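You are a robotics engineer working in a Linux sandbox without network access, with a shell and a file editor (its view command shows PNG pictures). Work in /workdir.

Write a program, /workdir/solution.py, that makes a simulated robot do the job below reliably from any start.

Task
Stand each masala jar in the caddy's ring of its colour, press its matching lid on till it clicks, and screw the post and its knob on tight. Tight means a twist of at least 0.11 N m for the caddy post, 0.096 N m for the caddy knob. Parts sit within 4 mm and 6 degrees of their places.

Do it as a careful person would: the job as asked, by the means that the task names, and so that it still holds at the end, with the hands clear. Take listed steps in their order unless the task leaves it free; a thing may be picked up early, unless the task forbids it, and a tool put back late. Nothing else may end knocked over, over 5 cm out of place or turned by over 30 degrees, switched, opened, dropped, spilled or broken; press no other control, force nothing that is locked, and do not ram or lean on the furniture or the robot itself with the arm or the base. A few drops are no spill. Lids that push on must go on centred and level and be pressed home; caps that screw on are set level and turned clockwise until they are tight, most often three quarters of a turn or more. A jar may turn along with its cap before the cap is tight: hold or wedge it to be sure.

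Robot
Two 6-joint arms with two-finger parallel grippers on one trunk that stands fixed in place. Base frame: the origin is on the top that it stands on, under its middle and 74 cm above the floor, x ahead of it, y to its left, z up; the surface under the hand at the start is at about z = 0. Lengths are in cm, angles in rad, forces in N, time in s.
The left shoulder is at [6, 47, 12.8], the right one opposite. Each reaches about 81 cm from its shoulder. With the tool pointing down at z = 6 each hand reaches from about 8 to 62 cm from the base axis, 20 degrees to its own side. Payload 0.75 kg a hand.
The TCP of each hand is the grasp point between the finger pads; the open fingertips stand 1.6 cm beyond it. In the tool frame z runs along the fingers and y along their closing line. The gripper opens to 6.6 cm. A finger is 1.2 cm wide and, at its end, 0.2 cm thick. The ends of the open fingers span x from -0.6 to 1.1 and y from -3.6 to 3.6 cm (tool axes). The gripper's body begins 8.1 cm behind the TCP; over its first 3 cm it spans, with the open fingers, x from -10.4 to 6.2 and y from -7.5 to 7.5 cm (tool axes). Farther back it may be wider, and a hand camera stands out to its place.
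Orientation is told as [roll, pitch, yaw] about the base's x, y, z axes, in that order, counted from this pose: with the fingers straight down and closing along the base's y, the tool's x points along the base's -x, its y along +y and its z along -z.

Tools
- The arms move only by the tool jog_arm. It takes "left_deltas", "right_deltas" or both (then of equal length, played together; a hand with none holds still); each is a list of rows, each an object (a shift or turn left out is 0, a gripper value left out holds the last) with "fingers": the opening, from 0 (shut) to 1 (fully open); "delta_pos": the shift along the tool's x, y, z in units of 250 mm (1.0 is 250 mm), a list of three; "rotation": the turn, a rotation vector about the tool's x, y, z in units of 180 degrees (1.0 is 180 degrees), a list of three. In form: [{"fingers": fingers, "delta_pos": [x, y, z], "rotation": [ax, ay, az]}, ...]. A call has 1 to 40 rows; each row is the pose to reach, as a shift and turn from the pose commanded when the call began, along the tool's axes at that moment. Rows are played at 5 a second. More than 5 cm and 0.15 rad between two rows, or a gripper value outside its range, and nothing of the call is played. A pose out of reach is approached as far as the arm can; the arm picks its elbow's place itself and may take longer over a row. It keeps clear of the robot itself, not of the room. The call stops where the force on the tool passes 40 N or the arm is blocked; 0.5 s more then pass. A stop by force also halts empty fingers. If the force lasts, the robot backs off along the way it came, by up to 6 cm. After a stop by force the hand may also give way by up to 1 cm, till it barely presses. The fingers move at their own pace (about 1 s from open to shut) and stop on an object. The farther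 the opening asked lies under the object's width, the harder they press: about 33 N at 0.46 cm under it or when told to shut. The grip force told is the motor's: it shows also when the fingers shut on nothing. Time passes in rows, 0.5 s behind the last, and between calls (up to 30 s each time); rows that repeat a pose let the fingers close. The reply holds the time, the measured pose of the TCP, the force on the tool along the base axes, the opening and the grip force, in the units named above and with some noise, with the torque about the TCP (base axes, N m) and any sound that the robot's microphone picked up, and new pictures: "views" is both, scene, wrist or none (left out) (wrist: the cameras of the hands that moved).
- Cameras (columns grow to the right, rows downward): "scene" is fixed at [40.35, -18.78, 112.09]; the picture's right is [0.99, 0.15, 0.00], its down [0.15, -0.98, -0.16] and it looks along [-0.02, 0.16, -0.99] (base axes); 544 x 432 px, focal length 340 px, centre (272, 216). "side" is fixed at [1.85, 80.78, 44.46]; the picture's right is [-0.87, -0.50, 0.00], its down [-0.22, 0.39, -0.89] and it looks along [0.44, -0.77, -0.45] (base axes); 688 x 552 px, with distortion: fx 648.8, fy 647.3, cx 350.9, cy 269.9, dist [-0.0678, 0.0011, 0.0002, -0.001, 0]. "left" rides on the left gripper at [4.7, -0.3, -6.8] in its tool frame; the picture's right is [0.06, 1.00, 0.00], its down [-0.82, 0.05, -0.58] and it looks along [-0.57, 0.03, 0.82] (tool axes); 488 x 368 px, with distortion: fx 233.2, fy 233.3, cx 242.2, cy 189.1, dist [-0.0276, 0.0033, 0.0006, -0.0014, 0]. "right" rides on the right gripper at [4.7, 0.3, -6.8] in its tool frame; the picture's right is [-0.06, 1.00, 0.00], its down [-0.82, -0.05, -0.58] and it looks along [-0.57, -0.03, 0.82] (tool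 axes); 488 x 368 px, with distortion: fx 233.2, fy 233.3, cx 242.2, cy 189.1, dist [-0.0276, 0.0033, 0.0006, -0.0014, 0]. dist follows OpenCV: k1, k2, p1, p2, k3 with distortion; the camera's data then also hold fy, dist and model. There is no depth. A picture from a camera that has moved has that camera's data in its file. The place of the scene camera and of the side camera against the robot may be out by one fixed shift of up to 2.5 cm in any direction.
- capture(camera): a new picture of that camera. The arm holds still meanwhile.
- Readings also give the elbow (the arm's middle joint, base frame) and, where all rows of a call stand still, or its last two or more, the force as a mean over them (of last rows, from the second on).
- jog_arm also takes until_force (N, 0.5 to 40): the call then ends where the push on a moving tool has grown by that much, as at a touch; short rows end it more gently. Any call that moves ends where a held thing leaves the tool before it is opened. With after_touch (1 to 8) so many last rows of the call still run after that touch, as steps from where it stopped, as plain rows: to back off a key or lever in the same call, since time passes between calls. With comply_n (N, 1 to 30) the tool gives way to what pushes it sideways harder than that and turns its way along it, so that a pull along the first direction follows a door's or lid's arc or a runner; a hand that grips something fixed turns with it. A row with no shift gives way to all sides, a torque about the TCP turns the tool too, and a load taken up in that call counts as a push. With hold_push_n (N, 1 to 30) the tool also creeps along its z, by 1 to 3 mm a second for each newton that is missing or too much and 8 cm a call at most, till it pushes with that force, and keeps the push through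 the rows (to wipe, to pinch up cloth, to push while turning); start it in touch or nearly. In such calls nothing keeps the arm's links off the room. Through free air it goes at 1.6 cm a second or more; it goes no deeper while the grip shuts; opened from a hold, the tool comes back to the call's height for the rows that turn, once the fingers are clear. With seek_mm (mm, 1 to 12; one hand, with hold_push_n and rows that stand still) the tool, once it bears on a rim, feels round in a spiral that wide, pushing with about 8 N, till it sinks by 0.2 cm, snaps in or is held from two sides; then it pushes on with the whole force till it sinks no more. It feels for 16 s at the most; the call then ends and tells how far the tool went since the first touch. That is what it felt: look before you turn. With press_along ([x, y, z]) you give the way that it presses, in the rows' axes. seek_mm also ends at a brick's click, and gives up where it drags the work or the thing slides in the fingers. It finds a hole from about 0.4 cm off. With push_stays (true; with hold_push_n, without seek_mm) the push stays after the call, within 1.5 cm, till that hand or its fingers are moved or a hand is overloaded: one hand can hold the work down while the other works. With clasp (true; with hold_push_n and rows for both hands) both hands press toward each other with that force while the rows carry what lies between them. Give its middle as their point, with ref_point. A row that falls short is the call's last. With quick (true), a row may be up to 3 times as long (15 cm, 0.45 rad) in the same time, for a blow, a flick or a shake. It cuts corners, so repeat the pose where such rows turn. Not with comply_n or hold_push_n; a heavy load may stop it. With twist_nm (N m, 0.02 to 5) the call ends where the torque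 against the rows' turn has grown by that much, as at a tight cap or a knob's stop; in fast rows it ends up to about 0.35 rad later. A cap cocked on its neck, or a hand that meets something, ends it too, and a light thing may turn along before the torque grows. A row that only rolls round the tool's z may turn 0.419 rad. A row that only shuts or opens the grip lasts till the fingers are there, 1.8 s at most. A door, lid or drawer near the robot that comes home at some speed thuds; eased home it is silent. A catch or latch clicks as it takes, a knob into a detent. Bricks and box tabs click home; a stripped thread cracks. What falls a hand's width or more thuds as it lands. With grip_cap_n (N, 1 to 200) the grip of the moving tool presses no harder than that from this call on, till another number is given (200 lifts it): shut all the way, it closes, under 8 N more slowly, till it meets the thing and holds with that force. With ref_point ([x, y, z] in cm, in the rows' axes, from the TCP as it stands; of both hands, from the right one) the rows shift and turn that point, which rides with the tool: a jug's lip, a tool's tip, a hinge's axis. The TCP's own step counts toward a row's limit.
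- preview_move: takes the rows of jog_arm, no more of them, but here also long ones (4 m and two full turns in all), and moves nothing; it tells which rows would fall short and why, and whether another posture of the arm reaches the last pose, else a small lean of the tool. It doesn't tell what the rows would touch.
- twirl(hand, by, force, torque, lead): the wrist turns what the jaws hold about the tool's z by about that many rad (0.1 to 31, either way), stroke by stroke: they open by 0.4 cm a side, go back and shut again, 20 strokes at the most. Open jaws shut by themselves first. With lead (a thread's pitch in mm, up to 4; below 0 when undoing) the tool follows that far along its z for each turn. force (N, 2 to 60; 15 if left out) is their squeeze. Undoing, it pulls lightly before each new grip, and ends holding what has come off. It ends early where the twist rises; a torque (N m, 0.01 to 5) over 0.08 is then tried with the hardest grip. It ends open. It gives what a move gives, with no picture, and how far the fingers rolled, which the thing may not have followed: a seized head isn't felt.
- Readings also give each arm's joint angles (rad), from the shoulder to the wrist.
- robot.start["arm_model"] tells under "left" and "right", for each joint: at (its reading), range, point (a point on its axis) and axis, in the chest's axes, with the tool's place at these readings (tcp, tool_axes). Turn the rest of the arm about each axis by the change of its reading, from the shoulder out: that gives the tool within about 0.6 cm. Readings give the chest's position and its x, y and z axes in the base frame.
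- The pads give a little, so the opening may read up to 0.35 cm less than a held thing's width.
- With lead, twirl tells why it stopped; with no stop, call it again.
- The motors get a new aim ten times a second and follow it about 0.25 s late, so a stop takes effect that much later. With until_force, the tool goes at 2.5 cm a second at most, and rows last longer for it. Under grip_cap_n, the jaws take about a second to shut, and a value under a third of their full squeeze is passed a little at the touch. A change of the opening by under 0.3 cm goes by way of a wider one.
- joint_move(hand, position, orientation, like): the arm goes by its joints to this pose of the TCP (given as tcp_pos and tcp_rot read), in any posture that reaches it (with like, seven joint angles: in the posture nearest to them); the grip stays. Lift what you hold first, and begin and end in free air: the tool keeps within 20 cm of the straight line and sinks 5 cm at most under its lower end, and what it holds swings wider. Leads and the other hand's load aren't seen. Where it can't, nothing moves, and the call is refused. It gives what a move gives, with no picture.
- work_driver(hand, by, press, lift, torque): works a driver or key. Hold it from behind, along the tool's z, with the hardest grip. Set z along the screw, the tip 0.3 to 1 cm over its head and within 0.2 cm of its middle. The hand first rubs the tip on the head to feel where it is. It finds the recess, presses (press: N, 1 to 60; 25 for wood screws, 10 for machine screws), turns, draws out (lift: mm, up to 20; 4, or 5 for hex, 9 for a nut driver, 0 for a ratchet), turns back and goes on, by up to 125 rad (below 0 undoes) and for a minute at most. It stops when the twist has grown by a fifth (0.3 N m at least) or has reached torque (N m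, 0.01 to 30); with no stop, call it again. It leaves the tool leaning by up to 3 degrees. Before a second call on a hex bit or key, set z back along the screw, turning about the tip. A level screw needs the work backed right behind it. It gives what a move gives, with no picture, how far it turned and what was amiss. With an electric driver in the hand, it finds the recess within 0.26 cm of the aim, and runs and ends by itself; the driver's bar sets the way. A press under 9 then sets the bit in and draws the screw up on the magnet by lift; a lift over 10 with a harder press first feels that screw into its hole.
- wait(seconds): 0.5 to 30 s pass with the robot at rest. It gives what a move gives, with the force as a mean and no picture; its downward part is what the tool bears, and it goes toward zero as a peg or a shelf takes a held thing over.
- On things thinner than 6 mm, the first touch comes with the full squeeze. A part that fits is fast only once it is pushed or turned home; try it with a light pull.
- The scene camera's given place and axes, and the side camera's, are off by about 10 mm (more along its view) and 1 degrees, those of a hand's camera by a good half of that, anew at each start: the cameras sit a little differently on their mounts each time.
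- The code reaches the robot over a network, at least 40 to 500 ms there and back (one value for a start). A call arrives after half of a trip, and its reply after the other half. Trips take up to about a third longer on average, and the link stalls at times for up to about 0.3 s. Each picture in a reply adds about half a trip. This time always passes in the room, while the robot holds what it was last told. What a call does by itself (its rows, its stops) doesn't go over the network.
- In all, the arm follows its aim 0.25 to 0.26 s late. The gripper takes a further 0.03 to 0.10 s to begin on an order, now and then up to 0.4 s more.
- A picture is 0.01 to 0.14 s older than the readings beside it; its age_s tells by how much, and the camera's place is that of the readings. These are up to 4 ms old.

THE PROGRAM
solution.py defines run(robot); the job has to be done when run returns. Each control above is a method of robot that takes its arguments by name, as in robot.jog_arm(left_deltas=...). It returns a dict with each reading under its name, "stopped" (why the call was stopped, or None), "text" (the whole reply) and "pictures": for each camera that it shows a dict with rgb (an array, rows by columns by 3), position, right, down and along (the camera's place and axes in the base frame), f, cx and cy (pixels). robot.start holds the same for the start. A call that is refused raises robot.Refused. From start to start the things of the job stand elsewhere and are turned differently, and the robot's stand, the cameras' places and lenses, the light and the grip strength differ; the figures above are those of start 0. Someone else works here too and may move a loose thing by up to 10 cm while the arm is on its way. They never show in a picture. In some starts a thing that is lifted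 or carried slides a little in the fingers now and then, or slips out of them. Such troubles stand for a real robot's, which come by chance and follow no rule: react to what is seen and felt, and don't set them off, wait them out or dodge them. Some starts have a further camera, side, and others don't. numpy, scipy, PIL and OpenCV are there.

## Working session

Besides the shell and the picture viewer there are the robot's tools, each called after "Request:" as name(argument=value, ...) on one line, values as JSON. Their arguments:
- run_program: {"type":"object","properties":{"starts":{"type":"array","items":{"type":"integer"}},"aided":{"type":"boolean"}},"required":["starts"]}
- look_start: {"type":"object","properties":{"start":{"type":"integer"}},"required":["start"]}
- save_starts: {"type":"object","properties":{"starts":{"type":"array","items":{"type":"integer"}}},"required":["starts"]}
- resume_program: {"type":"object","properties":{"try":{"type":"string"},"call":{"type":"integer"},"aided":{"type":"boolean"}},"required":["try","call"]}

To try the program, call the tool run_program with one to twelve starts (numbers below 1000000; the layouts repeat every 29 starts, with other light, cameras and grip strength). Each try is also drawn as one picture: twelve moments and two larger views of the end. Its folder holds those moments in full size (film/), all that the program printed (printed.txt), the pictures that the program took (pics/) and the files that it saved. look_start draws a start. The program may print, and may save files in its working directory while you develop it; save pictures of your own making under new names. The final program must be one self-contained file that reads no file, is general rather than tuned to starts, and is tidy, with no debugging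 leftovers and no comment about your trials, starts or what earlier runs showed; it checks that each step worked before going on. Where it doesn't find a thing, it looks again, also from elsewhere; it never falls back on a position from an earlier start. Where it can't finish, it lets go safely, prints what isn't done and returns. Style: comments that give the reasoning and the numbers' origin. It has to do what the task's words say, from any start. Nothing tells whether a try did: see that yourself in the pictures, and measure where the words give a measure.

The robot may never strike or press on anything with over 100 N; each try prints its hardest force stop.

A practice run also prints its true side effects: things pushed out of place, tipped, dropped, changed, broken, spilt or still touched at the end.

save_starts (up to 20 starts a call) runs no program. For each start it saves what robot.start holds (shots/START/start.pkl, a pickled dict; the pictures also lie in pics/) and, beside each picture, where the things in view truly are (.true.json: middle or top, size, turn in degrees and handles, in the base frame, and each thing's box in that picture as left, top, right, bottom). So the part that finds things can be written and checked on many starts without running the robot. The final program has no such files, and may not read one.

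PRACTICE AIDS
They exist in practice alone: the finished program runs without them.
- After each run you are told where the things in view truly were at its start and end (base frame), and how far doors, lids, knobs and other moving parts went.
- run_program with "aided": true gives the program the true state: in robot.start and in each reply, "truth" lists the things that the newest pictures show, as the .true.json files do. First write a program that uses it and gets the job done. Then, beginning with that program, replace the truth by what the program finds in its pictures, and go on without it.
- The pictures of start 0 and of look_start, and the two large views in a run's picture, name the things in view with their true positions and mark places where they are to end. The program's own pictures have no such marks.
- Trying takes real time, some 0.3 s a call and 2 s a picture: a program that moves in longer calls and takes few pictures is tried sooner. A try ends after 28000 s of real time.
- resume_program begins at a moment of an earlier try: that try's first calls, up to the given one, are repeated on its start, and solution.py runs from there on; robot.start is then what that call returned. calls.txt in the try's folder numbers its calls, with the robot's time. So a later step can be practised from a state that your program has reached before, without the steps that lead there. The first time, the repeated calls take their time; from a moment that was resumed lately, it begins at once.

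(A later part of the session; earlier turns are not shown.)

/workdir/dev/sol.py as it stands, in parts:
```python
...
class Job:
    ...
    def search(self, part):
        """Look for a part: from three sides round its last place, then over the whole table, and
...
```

```bash
cd /workdir; cat src/f_bench.py src/c_shape.py
```

```text
# ---------------------------------------------------------------- the bench, and room to move

TRAY_RIM = 1.8   # the height of the two trays that flank the caddy
ARM_BASE = 10.4  # the radius of the base that each arm stands on


class Part:
    """One of the 18 parts: where its foot was last seen, and its seat in the caddy's frame."""

    def __init__(self, shape, colour=None):
        self.shape, self.colour = shape, colour
        self.name = f"{colour} {shape.name}" if colour else shape.name
        self.place, self.axes = None, LEVEL
        self.seat = None    # measured once it is mounted
        self.fast = False   # clicked on or caught by its thread: it must not be lifted any more
        self.lost = False   # it fell, or was not where it had been seen
        self.blanks = []    # places where a close look did not find it
        self.barred = []    # tool axes with which the fingers did not get down to it
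        self.trips = self.troubles = 0

    @property
    def pinch(self):
        return self.place + self.shape.pinch * self.axes[:, 2]

    @property
    def stands(self):
        """Whether it stands upright on the table or a tray."""
        return self.place[2] < 0.9 and tilt(self.axes) < 0.1

    def is_like(self, misses):
        """Whether a thing with these colour misses can be this part."""
        return not self.colour or misses[COLOURS.index(self.colour)] < misses.min() + 0.15

    def blanks_at(self, place):
        return sum(apart(blank, place) < 2 for blank in self.blanks)

    def miss(self, place):
        """Note that it was not at a place where it had been seen."""
        self.blanks.append(place)
        self.lost = not self.fast

    def cylinders(self):
        """Upright cylinders that cover it: x, y, top, radius."""
        slant = np.sin(tilt(self.axes))
        return [(*(self.place + z * self.axes[:, 2] + r * slant * UP), r) for r, z in self.shape.tiers]


def hand_points(opening):
    """Corners of the fingers and of the gripper's body in the tool frame, each with a radius."""
    points = []
    for mirror in (-1, 1):
        # A finger widens and thickens from its tip up: x from, x to, thickness, z.
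        for x0, x1, thickness, z in [(-0.3, 0.8, 0.14, 1.62), (-0.6, 1.1, 0.75, 0.3), (-1.1, 1.35, 1.35, -1),
                                     (-2, 2, 2.4, -3.3), (-2.7, 2.7, 3, -5.5)]:
            points += [(x, mirror * (opening / 2 + thickness), z, 0) for x in (x0, x1)]
        # The rail, the camera on the +x side and the block on the -x side.
        points += [(x, mirror * y, z, 0.7) for x, y, z in [
            (3, 7.5, -8.1), (-3, 7.5, -8.1), (0, 7.5, -11), (3, 4, -8.1), (-3, 4, -8.1), (3, 1, -8.1),
            (6.2, 1.2, -6.2), (-7, 2.5, -10), (-10.4, 2.5, -9.5), (-12, 2.5, -14)]]
    return np.array(points + [(0, 0, -HAND, 5)])


class Bench:
    """What stands round the arms."""

    def __init__(self, middle):
        self.caddy = self.middle = middle   # the caddy starts midway between the table's ends
        self.wall = middle[0] + 34          # as near as it can be, till it is measured
        self.parts = ([Part(shape, colour) for shape in (JAR, LID) for colour in COLOURS]
                      + [Part(POST), Part(KNOB)])

    def part(self, shape, colour=None):
        return next(part for part in self.parts if part.shape is shape and part.colour == colour)

    def base(self, part):
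        """The part that this one is mounted on; None for those that stand on the caddy itself."""
        below = {LID: JAR, KNOB: POST}.get(part.shape)
        return below and self.part(below, part.colour)

    def furniture_room(self, points):
        """Distance to the walls at the table's right and back edges, and to the instruction card,
        which leans back by 35 degrees."""
        x, y, z = np.moveaxis(points - [self.wall, self.middle[1], 0], -1, 0)
        card = np.maximum.reduce([np.abs(y) - 22, 0.82 * (-21 - x) + 0.57 * z, z - 25])
        return np.minimum.reduce([62.5 + y, -x, card])

    def is_table(self, place):
        """Whether a loose part could stand there."""
        return (self.furniture_room(place) > 0 and place[1] < self.middle[1] + 63
                and apart(place, self.caddy) > PLATE.radius + 1 and apart(place, UP) > 6
                and all(apart(place, shoulder) > ARM_BASE + 0.6 for shoulder in SHOULDER.values()))

    def could_rest(self, shape, places, ups):
        """Whether a part could rest at these places with its axis along `ups`, within 6 mm: on
        the table, a tray or the caddy, and neither in them nor in the card, whose pictures mislead."""
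        lowest, off = places[..., 2] + shape.extent(ups[..., 2])[0], apart(places, self.caddy) - PLATE.radius
        return ((lowest > PLATE.height * (off < -1) - 0.6) & ((lowest < 1.2) | (off < shape.radius))
                & (self.furniture_room(places + shape.height / 2 * ups) > 0))

    def room(self, points, radii, skip, doubt=0.0):
        """Least distance of balls (along the last axis) from everything but the part `skip`.

        Round things count as upright cylinders, loose ones `doubt` wider than they are.
        """
        # x, y, top and radius of the robot's mast and the caddy,
        posts = [(0, 0, 200, 2.5), (0, 0, 6, 5.5), (*self.caddy[:2], RING_TOP, PLATE.radius + doubt)]
        # and of the arms' bases and shoulders.
        posts += [(*s[:2], top, r) for s in SHOULDER.values() for top, r in [(7.8, ARM_BASE), (18, 6.5)]]
        posts = np.array(posts + [(*top, r + doubt) for part in self.parts
                                  if part is not skip and part.place is not None for *top, r in part.cylinders()])
        gaps = np.maximum(apart(points[..., None, :], posts) - posts[:, 3], points[..., 2:] - posts[:, 2])
        return (np.minimum(gaps.min(-1), self.furniture_room(points)) - radii).min(-1)

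    def arm_room(self, arm, poses, opening, skip, doubt=0.0, load=np.zeros((0, 4))):
        """For each pose, the room round the hand, what it carries and the elbow.  With any doubt,
        the rim of a tray may be anywhere."""
        hand, joints = hand_points(opening), [inverse(arm.side, *pose) for pose in poses]
        balls = np.vstack([hand, load])
        points = np.array([tcp + balls[:, :3] @ axes.T for tcp, axes in poses])
        below = (points[..., 2] - balls[:, 3]).min(1) - TRAY_RIM * (doubt > 0)
        # The elbow, whose housing stands out 7.3 cm, swings back when the hand comes near its shoulder.
        elbows = np.array([arm.shoulder + about_z(q[0]) @ about_y(q[1] + CRANK)[:, 2] * UPPER_ARM for q in joints])
        # The robot keeps the hand, as it reads it, out of a cylinder round its base (size from preview_move).
        readings = [forward(arm.side, q - arm.offsets) for q in joints]
        read = np.array([tcp + hand[:, :3] @ axes.T for tcp, axes in readings])
        guard = np.maximum(apart(read, arm.shoulder) - 11.3, read[..., 2] - 8.6).min(1)
        return np.minimum.reduce([below, self.room(points, balls[:, 3], skip, doubt), guard,
                                  self.furniture_room(elbows) - 7.3])

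    def free_spot(self, part):
        """Where both arms reach and a part can wait: the bare strip in front of the caddy."""
        spots = np.mgrid[11:26, -22:23, 0:1].reshape(3, -1).T
        spots = spots[(spots[:, 0] < 18) | (np.abs(spots[:, 1]) <= 10)] + self.middle * [0, 1, 0]   # clear of the trays
        room = self.room(spots[:, None] + UP, part.shape.radius, part)
        farther = np.max([apart(spots, shoulder) for shoulder in SHOULDER.values()], 0)
        return spots[np.argmax(np.minimum(room, 4) + 0.15 * np.minimum(room, 9) - 0.15 * farther)]


# ---------------------------------------------------------------- how to hold a part

# The last three serve to stand up a part that lies on its side.
LEANS = np.array([-0.45, -0.3, -0.15, 0, 0.06, 0.12, 0.18, 0.25, 0.35, 0.45, 0.55, 0.7, 0.85, 1.0])


def pinch_point(shape):
    """The tool frame's point that goes to a part's axis: the middle of the pads' tips, or the
    wrist's own axis for a part that is to be screwed."""
    return np.array([0.0 if shape in (POST, KNOB) else 0.25, 0, 1.2])


def grip_pose(shape, place, axes, stance=LEVEL):
    """The pose in which a tool with these axes holds a part; stance is the part's own axes."""
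    return place + shape.pinch * stance[:, 2] - axes @ pinch_point(shape), axes


def headroom(shape, stance):
    """How far above their grip the fingertips are 1 cm clear of the part."""
    return shape.extent(stance[2, 2])[1] - shape.pinch * stance[2, 2] + 1.4


def look_pose(shape, place, axes, stance=LEVEL):
    """From where a part is measured before it is gripped: just above it, and 6 cm back."""
    return grip_pose(shape, place + headroom(shape, stance) * UP - 6 * axes[:, 2], axes, stance)


def gape(width):
    """The opening with which the fingers go round a part."""
    return min(1.4 * width + 1.3, OPEN)


def grips(bench, arm, part, place, rise, stance=LEVEL):
    """For each of LEANS, the cost of the best yaw to hold the part at a place, and that yaw.

    Against the part, the tool leans about the closing line only, so that both pads meet it at
    one height.  The hand must be able to rise straight up from there by `rise`.
    """
    span = 140 if tilt(stance) < 0.5 else 180
    yaws = bearing(place - arm.shoulder) + np.radians(np.arange(-span, span + 1, 10))
    costs = np.full((len(LEANS), len(yaws)), np.inf)
    for (i, lean), (j, yaw) in itertools.product(enumerate(LEANS), enumerate(yaws)):
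        tcp, axes = grip_pose(part.shape, place, stance @ tool_axes(yaw, lean), stance)
        poses = [(tcp, axes), (tcp + rise * UP, axes)]
        stretch, q = arm.stretch(*poses[1]), np.array([inverse(arm.side, *pose) for pose in poses])
        # Near a straight wrist, two joints would have to spin for a small turn of the tool.
        if stretch < 0 and ((q > JOINT_LOW + 0.12) & (q < JOINT_HIGH - 0.12)).all() and q[:, 4].min() > 0.25:
            room = min(bench.arm_room(arm, poses, gape(part.shape.width), part).min(),
                       bench.arm_room(arm, [look_pose(part.shape, place, axes, stance)], OPEN, part)[0])
            barred = sum(np.trace(axes.T @ other) > 2.9 for other in part.barred)   # within 0.3 rad
            costs[i, j] = (4 * tilt(-axes) ** 2 + 40 * axes[2, 1] ** 2 + 0.12 * q[0, 5] ** 2 + 5 * barred
                           + 0.15 * max(stretch + 2, 0) ** 2 + 2 * max(1.5 - room, 0) ** 2 + 20 * max(0.4 - room, 0))
    return costs.min(1), yaws[costs.argmin(1)]

# ---------------------------------------------------------------- the parts' shapes

class Shape:
    """A round part, given by its profile: (radius, height) from the foot up.

    It is pinched `pinch` above its foot, where the shut fingers read `width`.  From very close,
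    its outline is to be trusted from the height `sharp` up.
    """

    def __init__(self, name, profile, pinch=None, width=None, creases=(), sharp=-1):
        self.name, self.pinch, self.width, self.creases, self.sharp = name, pinch, width, creases, sharp
        self.r, self.z = np.array(profile, float).T
        self.radius, self.height = self.r.max(), self.z.max()
        self.tiers = [(r, z) for r, z in profile if not ((self.r >= r) & (self.z > z)).any()]
        # Outward normal of the underside, of each band between two circles, and of the top.
        self.normals = unit(np.vstack([[0, -1], np.c_[np.diff(self.z), -np.diff(self.r)], [0, 1]]))

    def blocks(self, eye, points, margin=0.0):
        """Which points the part hides from the eye; all in the part's own frame."""
        rays, span = unit(eye - points), self.radius + self.height / 2
        middle = np.maximum((([0, 0, self.height / 2] - points) * rays).sum(1), span + 0.2)
        walk = points[:, None] + rays[:, None] * (middle[:, None] + np.linspace(-span, span, 60))[..., None]
        radius = np.interp(walk[..., 2], self.z, self.r + margin, left=0, right=0)
        return (np.hypot(walk[..., 0], walk[..., 1]) < radius).any(1)

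    def outline(self, eye, spacing=0.3):
        """Points and tangents of the silhouette and the visible creases, seen from the eye."""
        distance, toward = max(np.hypot(eye[0], eye[1]), 1e-6), bearing(eye)
        points, tangents = [], []
        for i, (r, z) in enumerate(zip(self.r, self.z)):
            angle = np.linspace(0, 2 * np.pi, int(2 * np.pi * r / spacing) + 6, endpoint=False)
            below, above = (n_r * (distance * np.cos(angle - toward) - r) + n_z * (eye[2] - z) > 0
                            for n_r, n_z in self.normals[i:i + 2])
            (r0, z0), (r1, z1) = self.normals[i:i + 2]
            if r0 * z1 > z0 * r1:   # only a convex corner can be seen in silhouette
                angle = angle[below | above if i in self.creases else below != above]
                points.append(np.c_[r * np.cos(angle), r * np.sin(angle), np.full(len(angle), z)])
                tangents.append(np.c_[-np.sin(angle), np.cos(angle), np.zeros(len(angle))])
            grazing = (r - z1 / r1 * (eye[2] - z)) / distance if i + 1 < len(self.r) and r1 > 0.01 else 2
            if abs(grazing) < 1:
                for angle in toward + np.array([-1, 1]) * np.arccos(grazing):
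                    first, last = (self.r[k] * heading(angle) + self.z[k] * UP for k in (i, i + 1))
                    count = int(np.linalg.norm(last - first) / spacing) + 1
                    points.append(first + (np.arange(count)[:, None] + 0.5) / count * (last - first))
                    tangents.append(np.tile(last - first, (count, 1)))
        points, tangents = np.vstack(points), np.vstack(tangents)
        seen = ~self.blocks(eye, points, -0.04)
        return points[seen], tangents[seen]

    def extent(self, cos):
        """Heights over its foot's middle of its lowest and highest point, at tilts with these cosines."""
        along, across = np.multiply.outer(cos, self.z), np.multiply.outer(np.sqrt(np.abs(1 - cos ** 2)), self.r)
        return (along - across).min(-1), (along + across).max(-1)

    def hull(self, place, axes):
        """Points all over the part's surface, in a given pose."""
        return place + np.vstack([circles(z * UP[None], r, 16)[0] for r, z in zip(self.r, self.z)]) @ axes.T

    def sharp_outline(self, eye):
        points, tangents = self.outline(eye)
        return points[points[:, 2] > self.sharp], tangents[points[:, 2] > self.sharp]


# Profiles fitted to close pictures from several sides.
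JAR = Shape("jar", [(2.53, 0), (2.87, 6.2), (2.8, 6.4)], 4.9, 5.43)
LID = Shape("lid", [(3.2, 0), (3.2, 0.52), (2.7, 0.98), (0.72, 1.4), (0.75, 2.0), (0.62, 2.4),
                    (0.33, 2.87), (0.1, 3.0)], 2.0, 1.38)
POST = Shape("post", [(1.55, 0), (1.55, 0.45), (0.88, 0.6), (0.88, 10.32), (0.8, 10.4), (0.29, 10.41),
                      (0.29, 11.38), (0.18, 11.5)], 6.8, 1.66, creases=(4,), sharp=10)   # its shaft mirrors
KNOB = Shape("knob", [(1.22, 0), (1.22, 1.6), (1.82, 1.62), (1.82, 2.95), (1.5, 3.3)], 1.7, 3.62)
# The caddy is a round plate with eight rings and, in its middle, a hub that bears the post's stud.
PLATE = Shape("plate", [(12.5, 0), (12.5, 1.0)])
RING = Shape("ring", [(3.26, 0), (3.26, 1.8)], creases=(1,))
HUB = Shape("hub", [(1.95, 0), (1.62, 0.73), (0.28, 0.75), (0.28, 2.0)], creases=(1,))

# The rings follow each other counter-clockwise in this order.  Hue (degrees) and saturation are
# those that the hand cameras show.
SHADES = {"blue": (224, 0.67), "red": (2, 0.74), "white": (0, 0), "pink": (336, 0.42),
          "green": (120, 0.55), "orange": (26, 0.82), "purple": (268, 0.54), "yellow": (52, 0.77)}
COLOURS = list(SHADES)
RINGS = 9.09 * np.array([heading(i * np.pi / 4) for i in range(8)])
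RING_TOP = PLATE.height + RING.height


def circles(centres, radius, count):
    """Points and tangents of level circles."""
    spokes = np.array([heading(a) for a in np.linspace(0, 2 * np.pi, count, endpoint=False)])
    return ((centres[:, None] + radius * spokes).reshape(-1, 3),
            np.tile(np.cross(UP, spokes), (len(centres), 1)))


RING_OUTLINE = circles(RINGS + RING_TOP * UP, RING.radius, 48)


def colour_maps(view, vivid=1.0):
    """For each colour, how well every pixel and its neighbours match it, from 0 to 1.

    With vivid at 1 the rings stand out from the wood; the jars are paler than that.
    """
    hue, saturation, value = cv2.split(cv2.cvtColor(view.rgb.astype(np.float32), cv2.COLOR_RGB2HSV))
    maps = {}
    for colour, (own_hue, own_saturation) in SHADES.items():
        if colour == "white":
            match = np.clip((0.2 - saturation) / 0.08, 0, 1) * np.clip((value - 80) / 30, 0, 1)
        else:
            match = np.exp(-0.5 * (((hue - own_hue + 180) % 360 - 180) / 10) ** 2) * (value > 30)
            match *= np.clip((saturation - vivid * (0.24 if own_saturation < 0.6 else 0.51)) / 0.16, 0, 1)
        maps[colour] = cv2.GaussianBlur((match * view.clear).astype(np.float32), (0, 0), 2)
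    return maps


def ring_score(view, maps, places, axes, tops=(RING_TOP,) * 8):
    """How well the rings' colours show where each of many poses of the caddy would put them.

    tops are the heights of the rings, or of the jars or lids that fill them.
    """
    total = 0
    for colour, ring, top in zip(COLOURS, RINGS, tops):
        points = circles((ring + top * UP)[None], 2.7, 10)[0]
        world = places[:, None] + points @ np.swapaxes(axes, -1, -2)
        total = total + sample(maps[colour], view.project(world)).mean(1) * (0.3 if colour == "white" else 1)
    return total


def search_caddy(view, near, within, tops=(RING_TOP,) * 8):
    """By its ring colours alone, the caddy's score (up to 7.3), place and axes."""
    maps = colour_maps(view)
    grid = np.mgrid[-within:within + 0.1:1.5, -within:within + 0.1:1.5, 0:1].reshape(3, -1).T + near
    yaws = np.radians(np.arange(0, 360, 9))
    scores = np.array([ring_score(view, maps, grid, about_z(yaw), tops) for yaw in yaws])
    i, j = np.unravel_index(scores.argmax(), scores.shape)
    x, score = climb(lambda x: ring_score(view, maps, grid[j] + x * [1, 1, 0], turn((yaws[i] + x[:, 2:]) * UP), tops),
                     [0.8, 0.8, 0.08], rounds=4)
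    return score, grid[j] + x * [1, 1, 0], about_z(yaws[i] + x[2])


def match_rings(view, place, axes):
    """The empty caddy's pose, free in all six ways, in the picture of an uncalibrated camera."""
    maps = colour_maps(view)
    x, _ = climb(lambda x: ring_score(view, maps, place + x[:, :3], turn(x[:, 3:]) @ axes),
                 [2, 2, 1, 0.05, 0.05, 0.1])
    return fit_outline([view], lambda eye: RING_OUTLINE, place + x[:3], turn(x[3:]) @ axes,
                       [2, 2, 2, 0.1, 0.1, 0.1], (10, 8, 8, 6, 6, 4, 4, 3, 2, 2))
```

```bash
cd /workdir; python3 dev/scr.py 049_start130 | cut -c1-220 | head -80; echo; python3 dev/scr.py 049_start131 | cut -c1-220 | head -60; cat dev/scr.py; cat dev/watch.py
```

```text
== 049_start130
  plan left lean 0.00 yaws -0.17 -0.91 from [49.024 39.836  0.2  ] wait None
  width 1.68 grip 32.9
  on stud z 0.39
 [2.40/2.40 -0.026] z 0.38 w 1.63 fz 8.41 []
 [5.00/5.00 0.044] z 0.24 w 1.67 fz 8.05 []
 [4.80/4.80 -0.015] z 0.20 w 1.65 fz 8.32 []
 [5.00/5.00 0.002] z 0.08 w 1.67 fz 7.83 []
 [2.17/4.90 -0.170] z 0.05 w 1.66 fz 8.69 []
 0.042 0.016 0.062 0.138 0.093 0.128 0.116 0.121 0.150 0.190 0.182 0.179 0.174 0.147 0.136 0.233 0.270 seat off [-0.017  0.015  0.   ] tilt 0.0
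  plan right lean 0.00 yaws 0.01 1.36 from [ 42.055 -46.612   0.2  ] wait [16.    0.13  0.  ]
  width 3.59 grip 33.6
  plan left lean 0.06 yaws -1.36 -0.92 from [15.957 -0.21   0.11 ] wait None
  width 3.61 grip 33.0
  on stud z 0.56
 [2.30/2.30 -0.006] z 0.58 w 3.63 fz 3.81 []
 [5.00/5.00 0.086] z 0.42 w 3.62 fz 3.01 []
 0.010 -0.027 -0.059 -0.001 -0.042 -0.036 [4.70/4.70 -0.005] z 0.44 w 3.63 fz 3.78 []
 [4.90/4.90 -0.027] z 0.31 w 3.65 fz 2.90 []
 [4.90/4.90 -0.008] z 0.16 w 3.60 fz 3.45 []
 [4.90/4.90 -0.012] z 0.14 w 3.66 fz 2.92 []
 [4.90/4.90 0.029] z 0.10 w 3.59 fz 3.15 []
 [4.90/4.90 -0.015] z -0.04 w 3.66 fz 3.49 []
 [1.26/4.90 -0.274] z 0.03 w 3.60 fz 4.06 []
 0.163 0.085 0.137 0.129 0.317 seat off [ 0.087 -0.199  0.   ] tilt 0.0

== 049_start131
  plan left lean 0.00 yaws -0.30 -1.36 from [29.596 39.801  0.2  ] wait [16.    -0.135  0.   ]
  width 1.66 grip 27.5
  plan right lean 0.06 yaws 1.36 0.94 from [16.175 -0.076  0.052] wait None
  width 1.65 grip 28.1
  on stud z 0.36
 [2.40/2.40 -0.024] z 0.31 w 1.70 fz 8.20 []
 [5.00/5.00 -0.010] z 0.26 w 1.68 fz 8.59 []
 [4.80/4.80 -0.004] z 0.16 w 1.65 fz 8.15 []
 [5.00/5.00 -0.026] z 0.08 w 1.65 fz 7.70 []
 [1.55/4.90 -0.162] z 0.07 w 1.69 fz 8.62 []
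 0.077 0.056 0.096 0.087 0.115 0.141 0.162 0.141 0.160 0.141 0.190 0.181 0.169 0.162 0.200 0.219 0.242 seat off [-0.006 -0.005  0.   ] tilt 0.0
  plan right lean 0.12 yaws -0.24 0.94 from [ 29.642 -52.821   0.2  ] wait None
  width 3.64 grip 28.2
 [-0.50/-0.50 -0.065] [0.50/0.50 -0.006] [-0.50/-0.50 -0.039]  on stud z 0.56
 [1.80/1.80 0.027] z 0.66 w 3.67 fz 2.87 []
 [5.00/5.00 -0.002] z 0.49 w 3.62 fz 3.36 []
 [4.90/4.90 0.011] z 0.43 w 3.63 fz 2.92 []
 [4.90/4.90 0.028] z 0.34 w 3.61 fz 2.81 []
 [4.90/4.90 0.013] z 0.25 w 3.67 fz 2.61 []
 [4.90/4.90 0.014] z 0.18 w 3.63 fz 2.88 []
 [4.90/4.90 -0.012] z 0.16 w 3.64 fz 2.97 []
 [4.90/4.90 -0.017] z 0.05 w 3.62 fz 2.65 []
 [1.51/4.90 -0.073] z 0.02 w 3.63 fz 3.67 []
 0.110 0.238 0.164 0.186 0.154 0.215 0.485 seat off [ 0.121 -0.117  0.   ] tilt 0.0
"""the screwing phase of a run in brief"""
import sys,re
for r in sys.argv[1:]:
    print('==',r); on=False; line=''
    for l in open('/workdir/runs/%s/detail.txt'%r):
        if re.search(r'trip (post|knob)',l): on=True
        if not on: continue
        if 'plan ' in l and 'lean' in l or 'TROUBLE' in l or 'on stud' in l or ' grip ' in l: print(line+l.rstrip()[:110]); line=''
        elif '] roll' in l: m=re.search(r'roll (\S+) of (\S+) tw (\S+)',l); line+=(' %s'%m[3] if m[2] in('0.07','0.04','0.03') else ' [%s/%s %s]'%m.groups())
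        elif 'regrip z' in l: m=re.search(r'z (\S+) width (\S+) foot \[(.*?)\] (.*)',l); print(line,'z',m[1],'w',m[2],'fz',m[3].split()[2][:4],m[4].replace(', 1.5]',']')); line=''
        elif 'seat off' in l: print(line,l.strip()); line=''
"""Development wrappers: log calls, fits and steps, draw overlays, write checkpoints."""
from harness import *
import sol, traceback
from sol import *
from dv import draw
STATE={}
def log(*a): print(*a,file=STATE['f'],flush=True)
def truth_of(part,p):
    T=[t for t in STATE['rec'].truth or [] if t['name'].endswith(part.shape.name)]
    if not T: return ''
    t=min(T,key=lambda t:apart(np.array(t['centre']),p)); return 'true %s tilt %s'%(t['centre'],t['tilt'])
def install(rec):
    STATE['rec']=rec; STATE['f']=open('detail.txt','w')
    if STATE.get('done'): return
    STATE['done']=True
    fo=sol.fit_outline
    def fit(views,outline,place,axes,slack,*a,**k):
        f=fo(views,outline,place,axes,slack,*a,**k); who=sys._getframe(1).f_code.co_name
        if who=='locate': STATE.setdefault('fits',[]).append(f)
        if who not in('match_rings','match_fingers','fit','<genexpr>','locate'):
            n=STATE['rec'].n; log('  [%d] fit %s: d %s turn %s sup %.2f n %d'%(n,who,f.place-place,np.degrees(turn_vector(f.axes@np.array(axes).T)),f.support,f.count))
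            v=views[0]; P=f.place+outline(f.axes.T@(v.eye-f.place))[0]@f.axes.T
            key=(n,id(v.rgb)); im=STATE['im'] if STATE.get('key')==key else None
            im=draw(v,P,2,(0,255,255) if who!='fit_caddy' else (255,255,0),im); STATE['key'],STATE['im']=key,im
            os.makedirs('ov',exist_ok=True); cv2.imwrite('ov/%03d.jpg'%n,im)
        return f
    sol.fit_outline=fit
    st=sol.Arm.steer
    def steer(self,point,goal,axes,**k):
        r=st(self,point,goal,axes,**k); m=self.at(point)-goal
        if m[2]<-50: m[2]+=99
        u=heading(bearing(goal-self.shoulder)); h=[l for l in self.reply['text'].split('\n') if 'heard' in l]
        log('  [%d] steer r %.2f t %.2f z %.2f ang %.3f F %s'%(STATE['rec'].n,m@u,m@np.cross(UP,u),m[2],np.linalg.norm(turn_vector(axes@self.pose[1].T)),self.reply[self.side+'_force']),*h)
        return r
    sol.Arm.steer=steer
    def wrapm(name):
        f=getattr(sol.Job,name)
        def g(self,*a,**k):
            rec=STATE['rec']; rec.tag=name
            log('[%d t=%s] %s'%(rec.n,max(x.reply['t'] for x in self.arms),name),*[getattr(x,'name',getattr(x,'side','')) for x in a])
            if name=='trip': pickle.dump(self,open('state_%d.pkl'%rec.n,'wb'))
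            try: r=f(self,*a,**k)
            except Trouble as e:
                log('  TROUBLE in',name,e); raise
            if name=='plan': log('  plan',r[0].side,'lean %.2f yaws %.2f %.2f'%r[1:4],'from',a[0].place,'wait',r[4])
            if name=='pick' and r: log('  width',a[0].opening,'grip',a[0].reply[a[0].side+'_grip_force'])
            if name=='find_thread': log('  on stud z %.2f'%(a[0].at(a[0].foot)[2]-a[1][2]))
            if name=='check_seat': log('  seat off',a[1].seat-self.seat_of(a[1]),'tilt %.1f'%np.degrees(tilt(a[1].axes)),truth_of(a[1],a[1].place))
            return r
        setattr(sol.Job,name,g)
    bo=sol.Job.bring_over
    def bring(self,arm,*a,**k):
        r=bo(self,arm,*a,**k); T=STATE['rec'].truth or []; sh=arm.load.shape
        c=[t for t in T if 'caddy' in t['name']]
        if sh is LID and c:
            g=np.array(c[0]['centre'])+(r[0]-arm.caddy[0]); lid=min([t for t in T if t['name'].endswith('lid')] or c,key=lambda t:apart(np.array(t['centre']),g)); jar=min([t for t in T if t['name'].endswith('jar')] or c,key=lambda t:apart(np.array(t['centre']),g))
            e=[x for x in STATE['seen'] if x[0]==arm.side][-1]
            log('  true lid-jar',np.array(lid['centre'])-jar['centre'],'thought',e[1]-r[0],'tilt',lid['tilt'])
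        return r
    sol.Job.bring_over=bring
    ml=sol.Job.measure_load; STATE['seen']=[]
    def mload(self,arm,*a,**k):
        f0,a0=arm.foot,arm.load_axes
        r=ml(self,arm,*a,**k); STATE['seen'].append((arm.side,r[1])); n=STATE['rec'].n; v=a[0]
        log('  [%d] load: d %s turn %s'%(n,arm.foot-f0,np.degrees(turn_vector(arm.load_axes@a0.T))),'foot',arm.foot,'at',r[1])
        im=draw(v,r[1]+r[0].outline(r[2].T@(v.eye-r[1]))[0]@r[2].T,2,(255,0,255)); STATE['key'],STATE['im']=(n,id(v.rgb)),im
        os.makedirs('ov',exist_ok=True); cv2.imwrite('ov/%03d.jpg'%n,im)
        return r
    sol.Job.measure_load=mload
    lc=sol.Job.locate
    def locate(self,arm,views,part,low,high):
        STATE['fits']=[]; t0=time.time(); r=lc(self,arm,views,part,low,high); n=STATE['rec'].n
        log('  [%d] locate %s %s %.1fs'%(n,part.name,r,time.time()-t0),' '.join('%.2f/%d'%(f.support,f.count) for f in STATE['fits']))
        f=max(STATE['fits'],key=lambda f:f.support); pl,ax=(part.place,part.axes) if r else (f.place,f.axes); mid=pl+ax[:,2]*part.shape.height/2
        log('     middle',mid,'tilt %.0f'%np.degrees(tilt(ax)),truth_of(part,mid))
        os.makedirs('ov',exist_ok=True); cv2.imwrite('ov/%03d_loc.jpg'%n,np.hstack([draw(v,pl+part.shape.outline(ax.T@(v.eye-pl))[0]@ax.T,1,(0,255,255) if r else (0,0,255)) for v in views[:4]]))
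        return r
    sol.Job.locate=locate
    rg=sol.Job.regrip
    def regrip(self,arm,goal):
        p=arm.load; log('  stroke end: tw %.3f z %.2f'%(arm.twist,arm.at(arm.foot)[2]-goal[2]),arm.reply['stopped']); r=rg(self,arm,goal); log('  regrip z %.2f width %.2f foot %s'%(p.place[2]-goal[2],arm.opening,arm.foot),[(t['centre'],t['yaw']) for t in STATE['rec'].truth or [] if 'caddy' in t['name']]); return r
    sol.Job.regrip=regrip
    rl=sol.Arm.roll
    def roll(self,point,axes,angle,*a,**k):
        r=rl(self,point,axes,angle,*a,**k)
        if self.load: log('  [%d] roll %.2f of %.2f tw %.3f'%(STATE['rec'].n,r,angle,self.twist))
        return r
    sol.Arm.roll=roll
    for n in ('trip','plan','pick','put_down','bring_over','stand_jar','press_lid','find_thread','screw','check_seat','search','recover','find_caddy'):
        if hasattr(sol.Job,n): wrapm(n)
sol.Shape.__reduce__=lambda s:(shape_named,(s.name,))
def shape_named(n): return getattr(sol,n.upper())
def resume(robot,run,n):
    rec,job=restore(robot,run,n); job.robot=rec
    for a in job.arms: a.robot=rec; a.clicked=False; a.picture=getattr(a,"picture",None)
    for a in job.arms: a.lean=getattr(a,'lean',None); a.errand=getattr(a,'errand',None); a.adrift=getattr(a,'adrift',False)
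    job.bench.wall=getattr(job.bench,"wall",74.)
    for p in job.bench.parts: p.fast=getattr(p,'fast',False); p.barred=getattr(p,'barred',[]); p.troubles=getattr(p,"troubles",0); p.blanks=getattr(p,"blanks",[]); p.lost=getattr(p,'lost',False); p.trips=getattr(p,'trips',0)
    install(rec); return rec,job
```

```bash
cd /workdir; ls runs/049_start130; cat runs/049_start130/printed.txt | head -20; grep -n "fit_caddy" runs/049_start130/detail.txt | awk '{ if ($0 ~ /turn/) print }' | cut -c1-140 | awk 'NR%1==0' | python3 -c "
import sys,re
for l in sys.stdin:
    m=re.search(r'd \[(.*?)\] turn \[(.*?)\] sup (\S+)',l)
    d=[float(x) for x in m[1].split()]; t=[float(x) for x in m[2].split()]
    if abs(t[2])>1.2 or max(map(abs,d))>0.5: print(l.rstrip())
"; grep -n "TROUBLE\|find_caddy\|search" runs/049_start130/detail.txt; cat dev/driver.py; cat solution.py
```

```text
calls.txt
detail.txt
film
film.png
log0000.pkl
log0108.pkl
log0310.pkl
ov
pics
printed.txt
replies.txt
solution.py
state_106.pkl
state_118.pkl
state_137.pkl
state_156.pkl
state_177.pkl
state_193.pkl
state_216.pkl
state_230.pkl
state_246.pkl
state_258.pkl
state_266.pkl
state_284.pkl
state_30.pkl
state_301.pkl
state_321.pkl
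state_336.pkl
state_348.pkl
state_368.pkl
state_382.pkl
state_455.pkl
state_47.pkl
state_473.pkl
state_69.pkl
state_82.pkl
state_86.pkl
state_87.pkl
Trying again: the right arm stopped: the held thing left the tool (injected).
Trying again: the fingers shut to 0.0 cm, which is not the yellow lid's width.
Done: jars, lids, post and knob are in place.
648:  [455] fit fit_caddy: d [-0.036 -0.025 -0.014] turn [-0.     0.     3.863] sup 0.54 n 210
649:  [455] fit fit_caddy: d [-0.214 -0.388  0.144] turn [-0.    -0.     2.176] sup 0.29 n 112
651:  [455] fit fit_caddy: d [ 0.368  0.041 -0.097] turn [0.    0.    1.755] sup 0.30 n 125
652:  [455] fit fit_caddy: d [ 0.248  0.451 -0.059] turn [-0.    -0.     2.255] sup 0.34 n 144
653:  [455] fit fit_caddy: d [-0.404  0.437  0.015] turn [-0.     0.     2.522] sup 0.36 n 145
654:  [455] fit fit_caddy: d [-0.69  0.    0.36] turn [-0.     0.     3.737] sup 0.35 n 131
655:  [455] fit fit_caddy: d [-0.366  0.617 -0.034] turn [0.    0.    0.654] sup 0.61 n 250
345:  TROUBLE in press_lid the right arm stopped: the held thing left the tool (injected)
346:  TROUBLE in trip the right arm stopped: the held thing left the tool (injected)
359:  TROUBLE in pick the fingers shut to 0.0 cm, which is not the yellow lid's width
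360:  TROUBLE in trip the fingers shut to 0.0 cm, which is not the yellow lid's width
import sys; sys.path.insert(0,'/workdir/dev')
from watch import *
def run(robot):
    rec=Rec(robot); install(rec); sol.run(rec)
import sys; sys.path.insert(0,'/workdir/dev')
from watch import *
def run(robot):
    rec=Rec(robot); install(rec)
    raw=rec.__getattr__('jog_arm'); S={'n':0}
    def jog(**kw):
        r=raw(**kw)
        if 'heard: snap' in r['text']:
            S['n']+=1
            if S['n']==2 and abs(robot.start['left_tcp_pos'][0]*100)%2<1.01:
                r=dict(r); side=[k for k in kw if k.endswith('deltas')][0][:-7]
                r['stopped']='the held thing left the tool (injected)'; r[side+'_width']=0.0
        return r
    rec.jog_arm=jog
    sol.run(rec)
```

```bash
cd /workdir; ls runs/049_start130/film runs/049_start130/*.png 2>/dev/null; cat dev/harness.py
```

```text
runs/049_start130/film.png

runs/049_start130/film:
00_0s.png
01_41s.png
02_80s.png
03_125s.png
04_181s.png
05_259s.png
06_357s.png
07_492s.png
08_678s.png
09_799s.png
10_948s.png
11_1073s.png
import sys,os,pickle,time,copy
sys.path.insert(0,'/workdir/dev')
import numpy as np, sol
np.set_printoptions(precision=2,suppress=True,linewidth=200)
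class Rec:
    """robot proxy: counts and logs the calls"""
    def __init__(s,robot,n=0):
        s._r=robot; s.start=robot.start; s.Refused=robot.Refused; s.n=n; s.tag=''; s.f=None; s.tx=open('replies.txt','w'); s.dump('start',{},robot.start); s.truth=robot.start.get('truth')
    def dump(s,name,kw,r):
        e=dict(r); e.update(call=name,kw=kw,tag=s.tag,n=s.n)
        if s.f is None or s.f.tell()>30e6: s.f=open('log%04d.pkl'%s.n,'wb')
        pickle.dump(e,s.f); s.f.flush()
        k={a:(len(b) if a.endswith('deltas') else b) for a,b in kw.items()}
        h='left' if 'left_deltas' in kw or kw.get('hand')=='left' else 'right'
        extra=[l for l in r['text'].split('\n') if not l.startswith(('left_','right_','chest','t:','left joints','right joints'))] if name!='start' else []
        s.tx.write('%d t=%s %s %s %s | %s %s F%s T%s w%s g%s | %s\n'%(s.n,r.get('t'),s.tag,name,k,r.get(h+'_tcp_pos'),r.get(h+'_tcp_rot'),r.get(h+'_force'),r.get(h+'_ft_torque'),r.get(h+'_width'),r.get(h+'_grip_force'),' / '.join(extra))); s.tx.flush()
    def __getattr__(s,name):
        if name.startswith('__'): raise AttributeError(name)
        f=getattr(s._r,name)
        def call(**kw):
            s.n+=1; r=f(**kw); s.dump(name,kw,r); s.truth=r.get('truth') or s.truth; return r
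        return call
    def __reduce__(s): return (str,('robot',))
def checkpoint(rec,state,name=''):
    pickle.dump(state,open('state_%d.pkl'%rec.n,'wb')); print('checkpoint',rec.n,name,flush=True)
def restore(robot,run,n):
    return Rec(robot,n),pickle.load(open('/workdir/runs/%s/state_%d.pkl'%(run,n),'rb'))
def load(run):
    import glob; out=[]
    for name in sorted(glob.glob('/workdir/runs/%s/log*.pkl'%run)):
        f=open(name,'rb')
        while True:
            try: out.append(pickle.load(f))
            except Exception: break
    return out
```

```bash
cd /workdir; sed -n 325,372p runs/049_start130/detail.txt | cut -c1-170; echo ....; sed -n 520,735p runs/049_start130/detail.txt | grep -v "steer" | cut -c1-170
```

```text
[230 t=409.6] trip yellow lid
[230 t=409.6] plan yellow lid
  plan right lean 0.25 yaws 0.30 0.83 from [ 37.039 -37.296   0.2  ] wait None
[231 t=415.2] pick right yellow lid 
  [232] fit refit: d [-0.128 -0.051  0.051] turn [-0.  0.  0.] sup 0.95 n 92
  [234] steer r 0.08 t 0.16 z -0.10 ang 0.006 F [0.4, 0.6, 3.1]
  [234] fit refit: d [-0.029  0.048  0.074] turn [-0. -0. -0.] sup 0.81 n 77
  [235] steer r -0.07 t 0.08 z 0.05 ang 0.004 F [1.4, 0.8, 2.2]
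  [236] steer r 0.02 t 0.01 z -0.06 ang 0.006 F [0.5, 0.7, 1.5]
  width 1.38 grip 32.8
[237 t=422.7] bring_over right 
  [238] load: d [ 0.038 -0.011 -0.053] turn [ 0.119 -0.765 -0.   ] foot [ 0.693 -0.011  2.923] at [40.127  2.834 10.815]
  [238] fit fit_caddy: d [-0.003 -0.062 -0.017] turn [-0.    -0.    -0.076] sup 0.70 n 217
  [238] fit bring_over: d [-0.01   0.001  0.014] turn [-0.  0. -0.] sup 0.78 n 58
  [240] steer r -0.10 t -0.07 z -0.36 ang 0.009 F [7.8, 8.6, 0.9]
  [240] load: d [0.001 0.004 0.006] turn [-0.005 -0.065  0.   ] foot [ 0.695 -0.007  2.929] at [46.164 -3.418  8.314]
  [240] fit fit_caddy: d [-0.039 -0.051 -0.041] turn [ 0.    -0.     0.145] sup 0.63 n 161
  [241] steer r 0.05 t 0.03 z 0.31 ang 0.003 F [7.6, 6.7, 1.1]
[241 t=431.8] press_lid right  
  [242] steer r -0.08 t 0.07 z -0.03 ang 0.005 F [7.7, 9.0, 1.9]
  TROUBLE in press_lid the right arm stopped: the held thing left the tool (injected)
  TROUBLE in trip the right arm stopped: the held thing left the tool (injected)
[243 t=433.4] recover
[246 t=436.4] trip yellow lid
[246 t=436.4] plan yellow lid
  plan right lean 0.25 yaws 0.83 0.83 from [46.165 -3.335  7.04 ] wait None
[246 t=436.4] pick right yellow lid 
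  [249] fit fit_caddy: d [-0.016 -0.021  0.023] turn [0.    0.    0.011] sup 0.60 n 315
  [249] fit refit: d [-0.024  0.03  -0.089] turn [ 0. -0. -0.] sup 0.85 n 86
  [251] steer r 0.04 t -0.05 z -0.94 ang 0.021 F [5.8, 6.3, 1.4]
  [251] fit refit: d [-0.002  0.015 -0.03 ] turn [ 0. -0. -0.] sup 0.77 n 69
  [252] steer r -0.15 t -0.08 z -0.49 ang 0.014 F [7.9, 8.2, 0.7]
  [253] steer r -0.14 t 0.06 z 0.15 ang 0.014 F [0.5, 0.6, -1.2]
  [254] steer r 0.04 t 0.07 z 0.40 ang 0.006 F [-2.2, -2.9, -1.6]
  TROUBLE in pick the fingers shut to 0.0 cm, which is not the yellow lid's width
  TROUBLE in trip the fingers shut to 0.0 cm, which is not the yellow lid's width
[255 t=447.3] recover
[258 t=450.1] trip yellow lid
[258 t=450.1] plan yellow lid
  plan right lean 0.25 yaws 0.83 0.83 from [46.149 -3.355  7.063] wait None
[258 t=450.1] pick right yellow lid 
  [259] fit fit_caddy: d [0.047 0.026 0.027] turn [ 0.     0.    -0.024] sup 0.63 n 338
  [259] fit refit: d [ 0.157 -0.002 -0.086] turn [0. 0. 0.] sup 0.86 n 88
  [261] steer r -0.08 t 0.09 z -0.53 ang 0.022 F [2.5, 2.3, 2.4]
  [261] fit refit: d [-0.045  0.008 -0.066] turn [ 0. -0.  0.] sup 0.82 n 75
  [262] steer r -0.07 t -0.06 z -1.14 ang 0.022 F [7.0, 7.3, 1.2]
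  [263] steer r -0.00 t 0.01 z -0.53 ang 0.014 F [7.2, 8.4, -0.2]
  width 1.39 grip 33.0
....
  [356] load: d [ 0.018 -0.03  -0.008] turn [ 0.28  -0.349 -0.   ] foot [ 0.302 -0.03   3.037] at [45.859 16.197 12.471]
  [356] fit fit_caddy: d [-0.064  0.13   0.032] turn [ 0.     0.    -0.262] sup 0.77 n 219
  [356] fit bring_over: d [0.008 0.008 0.028] turn [-0. -0. -0.] sup 0.94 n 72
  [358] load: d [-0.003  0.001 -0.004] turn [-0.004 -0.053 -0.   ] foot [ 0.299 -0.029  3.033] at [39.937 12.419  8.791]
  [358] fit fit_caddy: d [ 0.02  -0.037 -0.092] turn [ 0.   -0.    0.19] sup 0.81 n 211
[363 t=627.5] press_lid left  
[368 t=632.8] check_seat left white lid 
  [368] fit fit_caddy: d [0.036 0.025 0.067] turn [-0.    -0.     0.031] sup 0.83 n 478
  [368] fit check_seat: d [-0.023  0.165  0.056] turn [0.716 0.556 0.   ] sup 0.88 n 86
  seat off [-0.008 -0.005  0.   ] tilt 0.0 
[368 t=632.8] recover
[368 t=632.8] trip pink lid
[368 t=632.8] plan pink lid
  plan left lean 0.00 yaws -0.22 -0.94 from [25.106 42.735  0.2  ] wait None
[368 t=632.8] pick left pink lid 
  [369] fit refit: d [-0.196  0.08   0.361] turn [ 0.  0. -0.] sup 0.89 n 85
  [371] fit refit: d [ 0.047 -0.021 -0.018] turn [0. 0. 0.] sup 0.92 n 77
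  width 1.34 grip 33.2
[374 t=643.8] bring_over left 
  [375] load: d [ 0.031  0.015 -0.024] turn [-0.321 -0.305 -0.   ] foot [0.316 0.015 3.085] at [41.336 13.425 12.855]
  [375] fit fit_caddy: d [-0.04  -0.032 -0.049] turn [-0.    -0.    -0.111] sup 0.80 n 280
  [375] fit bring_over: d [0.006 0.05  0.049] turn [-0. -0. -0.] sup 0.93 n 71
  [377] load: d [ 0.003 -0.005 -0.   ] turn [ 0.001  0.037 -0.   ] foot [0.319 0.01  3.085] at [33.416  9.682  8.91 ]
  [377] fit fit_caddy: d [-0.021 -0.03   0.012] turn [-0.     0.     0.146] sup 0.78 n 301
[378 t=651.9] press_lid left  
[382 t=656.2] check_seat left pink lid 
  [382] fit fit_caddy: d [0.026 0.023 0.021] turn [0.   0.   0.03] sup 0.80 n 514
  [382] fit check_seat: d [-0.007  0.023  0.026] turn [0.861 0.721 0.   ] sup 0.87 n 85
  seat off [-0.06  -0.068  0.   ] tilt 0.0 
[382 t=656.2] recover
[382 t=656.2] trip post
[382 t=656.2] plan post
  plan left lean 0.00 yaws -0.17 -0.91 from [49.024 39.836  0.2  ] wait None
[382 t=656.2] pick left post 
  [383] fit refit: d [-0.02   0.101  0.422] turn [ 0. -0. -0.] sup 0.81 n 120
  [385] fit refit: d [ 0.039 -0.006 -0.05 ] turn [ 0. -0. -0.] sup 0.74 n 109
  width 1.68 grip 32.9
[389 t=668.6] bring_over left 
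  [390] load: d [ 0.056 -0.008  0.011] turn [0.04  0.511 0.002] foot [ 0.093 -0.008  7.811] at [41.978  8.796 14.396]
  [390] fit fit_caddy: d [0.059 0.064 0.045] turn [ 0.     0.    -0.224] sup 0.82 n 453
  [390] fit bring_over: d [ 0.005  0.047 -0.017] turn [0. 0. 0.] sup 0.88 n 89
  [392] load: d [ 0.003 -0.002 -0.003] turn [0. 0. 0.] foot [ 0.097 -0.01   7.808] at [39.827  3.08   4.064]
  [392] fit fit_caddy: d [-0.043 -0.065 -0.042] turn [0.   0.   0.09] sup 0.63 n 237
[393 t=677.8] find_thread left  
  [399] load: d [ 0.002 -0.007 -0.043] turn [-0.  0.  0.] foot [ 0.099 -0.017  7.765] at [39.828  3.093  2.266]
  on stud z 0.39
[399 t=683.3] screw left  
  [400] roll 2.40 of 2.40 tw -0.026
  stroke end: tw -0.026 z 0.38 None
  [403] fit fit_close: d [ 0.007 -0.067  0.061] turn [-0.  0. -0.] sup 0.81 n 117
  regrip z 0.38 width 1.63 foot [-0.098 -0.     8.412] []
  [406] roll 5.00 of 5.00 tw 0.044
  stroke end: tw 0.044 z 0.28 None
  [409] fit fit_close: d [ 0.002 -0.049  0.047] turn [ 0.  0. -0.] sup 0.82 n 119
  regrip z 0.24 width 1.67 foot [-0.114 -0.     8.051] []
  [411] roll 4.80 of 4.80 tw -0.015
  stroke end: tw -0.015 z 0.16 None
  [414] fit fit_close: d [ 0.013 -0.08   0.066] turn [-0.  0. -0.] sup 0.76 n 110
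  regrip z 0.20 width 1.65 foot [-0.023 -0.     8.321] []
  [419] roll 5.00 of 5.00 tw 0.002
  stroke end: tw 0.002 z 0.14 None
  [422] fit fit_close: d [-0.001 -0.052  0.052] turn [ 0.  0. -0.] sup 0.82 n 119
  regrip z 0.08 width 1.67 foot [ 0.198 -0.     7.836] []
  [428] roll 2.17 of 4.90 tw -0.170
  stroke end: tw -0.170 z 0.10 None
  [431] fit fit_close: d [-0.003 -0.036  0.035] turn [ 0.  0. -0.] sup 0.81 n 117
  regrip z 0.05 width 1.66 foot [-0.118  0.     8.694] []
  [437] roll 0.03 of 0.03 tw 0.042
  [438] roll 0.03 of 0.03 tw 0.016
  [439] roll 0.03 of 0.03 tw 0.062
  [440] roll 0.03 of 0.03 tw 0.138
  [441] roll 0.03 of 0.03 tw 0.093
  [442] roll 0.03 of 0.03 tw 0.128
  [443] roll 0.03 of 0.03 tw 0.116
  [444] roll 0.03 of 0.03 tw 0.121
  [445] roll 0.03 of 0.03 tw 0.150
  [446] roll 0.03 of 0.03 tw 0.190
  [447] roll 0.03 of 0.03 tw 0.182
  [448] roll 0.03 of 0.03 tw 0.179
  [449] roll 0.03 of 0.03 tw 0.174
  [450] roll 0.03 of 0.03 tw 0.147
  [451] roll 0.03 of 0.03 tw 0.136
  [452] roll 0.03 of 0.03 tw 0.233
  [453] roll 0.03 of 0.03 tw 0.270
[455 t=806.4] check_seat left post 
  [455] fit fit_caddy: d [-0.036 -0.025 -0.014] turn [-0.     0.     3.863] sup 0.54 n 210
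  [455] fit fit_caddy: d [-0.214 -0.388  0.144] turn [-0.    -0.     2.176] sup 0.29 n 112
  [455] fit fit_caddy: d [ 0.21  -0.396 -0.15 ] turn [-0.     0.     1.025] sup 0.29 n 118
  [455] fit fit_caddy: d [ 0.368  0.041 -0.097] turn [0.    0.    1.755] sup 0.30 n 125
  [455] fit fit_caddy: d [ 0.248  0.451 -0.059] turn [-0.    -0.     2.255] sup 0.34 n 144
  [455] fit fit_caddy: d [-0.404  0.437  0.015] turn [-0.     0.     2.522] sup 0.36 n 145
  [455] fit fit_caddy: d [-0.69  0.    0.36] turn [-0.     0.     3.737] sup 0.35 n 131
  [455] fit fit_caddy: d [-0.366  0.617 -0.034] turn [0.    0.    0.654] sup 0.61 n 250
  [455] fit check_seat: d [-0.054  0.102  0.039] turn [ 0.292 -0.007 -0.   ] sup 0.81 n 116
  seat off [-0.017  0.015  0.   ] tilt 0.0 
[455 t=806.4] recover
[455 t=806.4] trip knob
[455 t=806.4] plan knob
  plan right lean 0.00 yaws 0.01 1.36 from [ 42.055 -46.612   0.2  ] wait [16.    0.13  0.  ]
[458 t=815.0] pick right knob 
  [459] fit refit: d [ 0.058 -0.06  -0.17 ] turn [ 0. -0.  0.] sup 0.74 n 40
  [461] fit refit: d [-0.005  0.017 -0.099] turn [0. 0. 0.] sup 0.48 n 26
  width 3.59 grip 33.6
[467 t=825.8] put_down right  
  [468] load: d [-0.072  0.009  0.208] turn [-0.  0.  0.] foot [0.016 0.009 3.245] at [15.981 -0.09   2.466]
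  [473] fit refit: d [ 0.029  0.022 -0.09 ] turn [-0. -0. -0.] sup 0.46 n 26
[473 t=836.4] recover
[473 t=836.4] trip knob
[473 t=836.4] plan knob
  plan left lean 0.06 yaws -1.36 -0.92 from [15.957 -0.21   0.11 ] wait None
[474 t=843.0] pick left knob 
  [475] fit refit: d [-0.106  0.07   0.083] turn [ 0.  0. -0.] sup 0.89 n 48
  [477] fit refit: d [ 0.002  0.008 -0.085] turn [0. 0. 0.] sup 0.56 n 30
  width 3.61 grip 33.0
[480 t=853.3] bring_over left 
  [481] load: d [ 0.002 -0.004  0.07 ] turn [ 0.  0. -0.] foot [-0.065 -0.004  2.846] at [40.794  3.412 14.872]
  [481] fit fit_caddy: d [ 0.066 -0.039  0.057] turn [ 0.     0.    -0.209] sup 0.74 n 444
  [481] fit bring_over: d [-0.019  0.044  0.018] turn [ 0. -0. -0.] sup 0.78 n 103
  [483] load: d [-0.008  0.019  0.013] turn [ 0.  0. -0.] foot [-0.073  0.015  2.86 ] at [39.706  3.229 13.928]
  [483] fit fit_caddy: d [-0.048 -0.008  0.007] turn [ 0.   -0.    0.13] sup 0.74 n 426
[484 t=861.8] find_thread left  
  [489] load: d [-0.019  0.011  0.025] turn [ 0.  0. -0.] foot [-0.092  0.027  2.885] at [39.632  3.207 12.968]
  on stud z 0.56
[489 t=866.3] screw left  
  [490] roll 2.30 of 2.30 tw -0.006
  stroke end: tw -0.006 z 0.59 None
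  [493] fit fit_close: d [ 0.001  0.002 -0.004] turn [-0. -0. -0.] sup 0.56 n 35
  regrip z 0.58 width 3.63 foot [-0.016 -0.     3.819] []
  [497] roll 5.00 of 5.00 tw 0.086
  stroke end: tw 0.086 z 0.51 None
  [500] fit fit_close: d [-0.    -0.006  0.008] turn [-0. -0.  0.] sup 0.59 n 35
  regrip z 0.42 width 3.62 foot [ 0.127 -0.     3.014] []
  [505] roll 0.03 of 0.03 tw 0.010
  [506] roll 0.03 of 0.03 tw -0.027
  [507] roll 0.03 of 0.03 tw -0.059
  [508] roll 0.03 of 0.03 tw -0.001
  [509] roll 0.03 of 0.03 tw -0.042
  [510] roll 0.03 of 0.03 tw -0.036
  [511] roll 4.70 of 4.70 tw -0.005
  stroke end: tw -0.005 z 0.29 None
  [514] fit fit_close: d [ 0.005 -0.004  0.006] turn [-0. -0. -0.] sup 0.62 n 35
  regrip z 0.44 width 3.63 foot [-0.003  0.     3.787] []
  [519] roll 4.90 of 4.90 tw -0.027
  stroke end: tw -0.027 z 0.36 None
```

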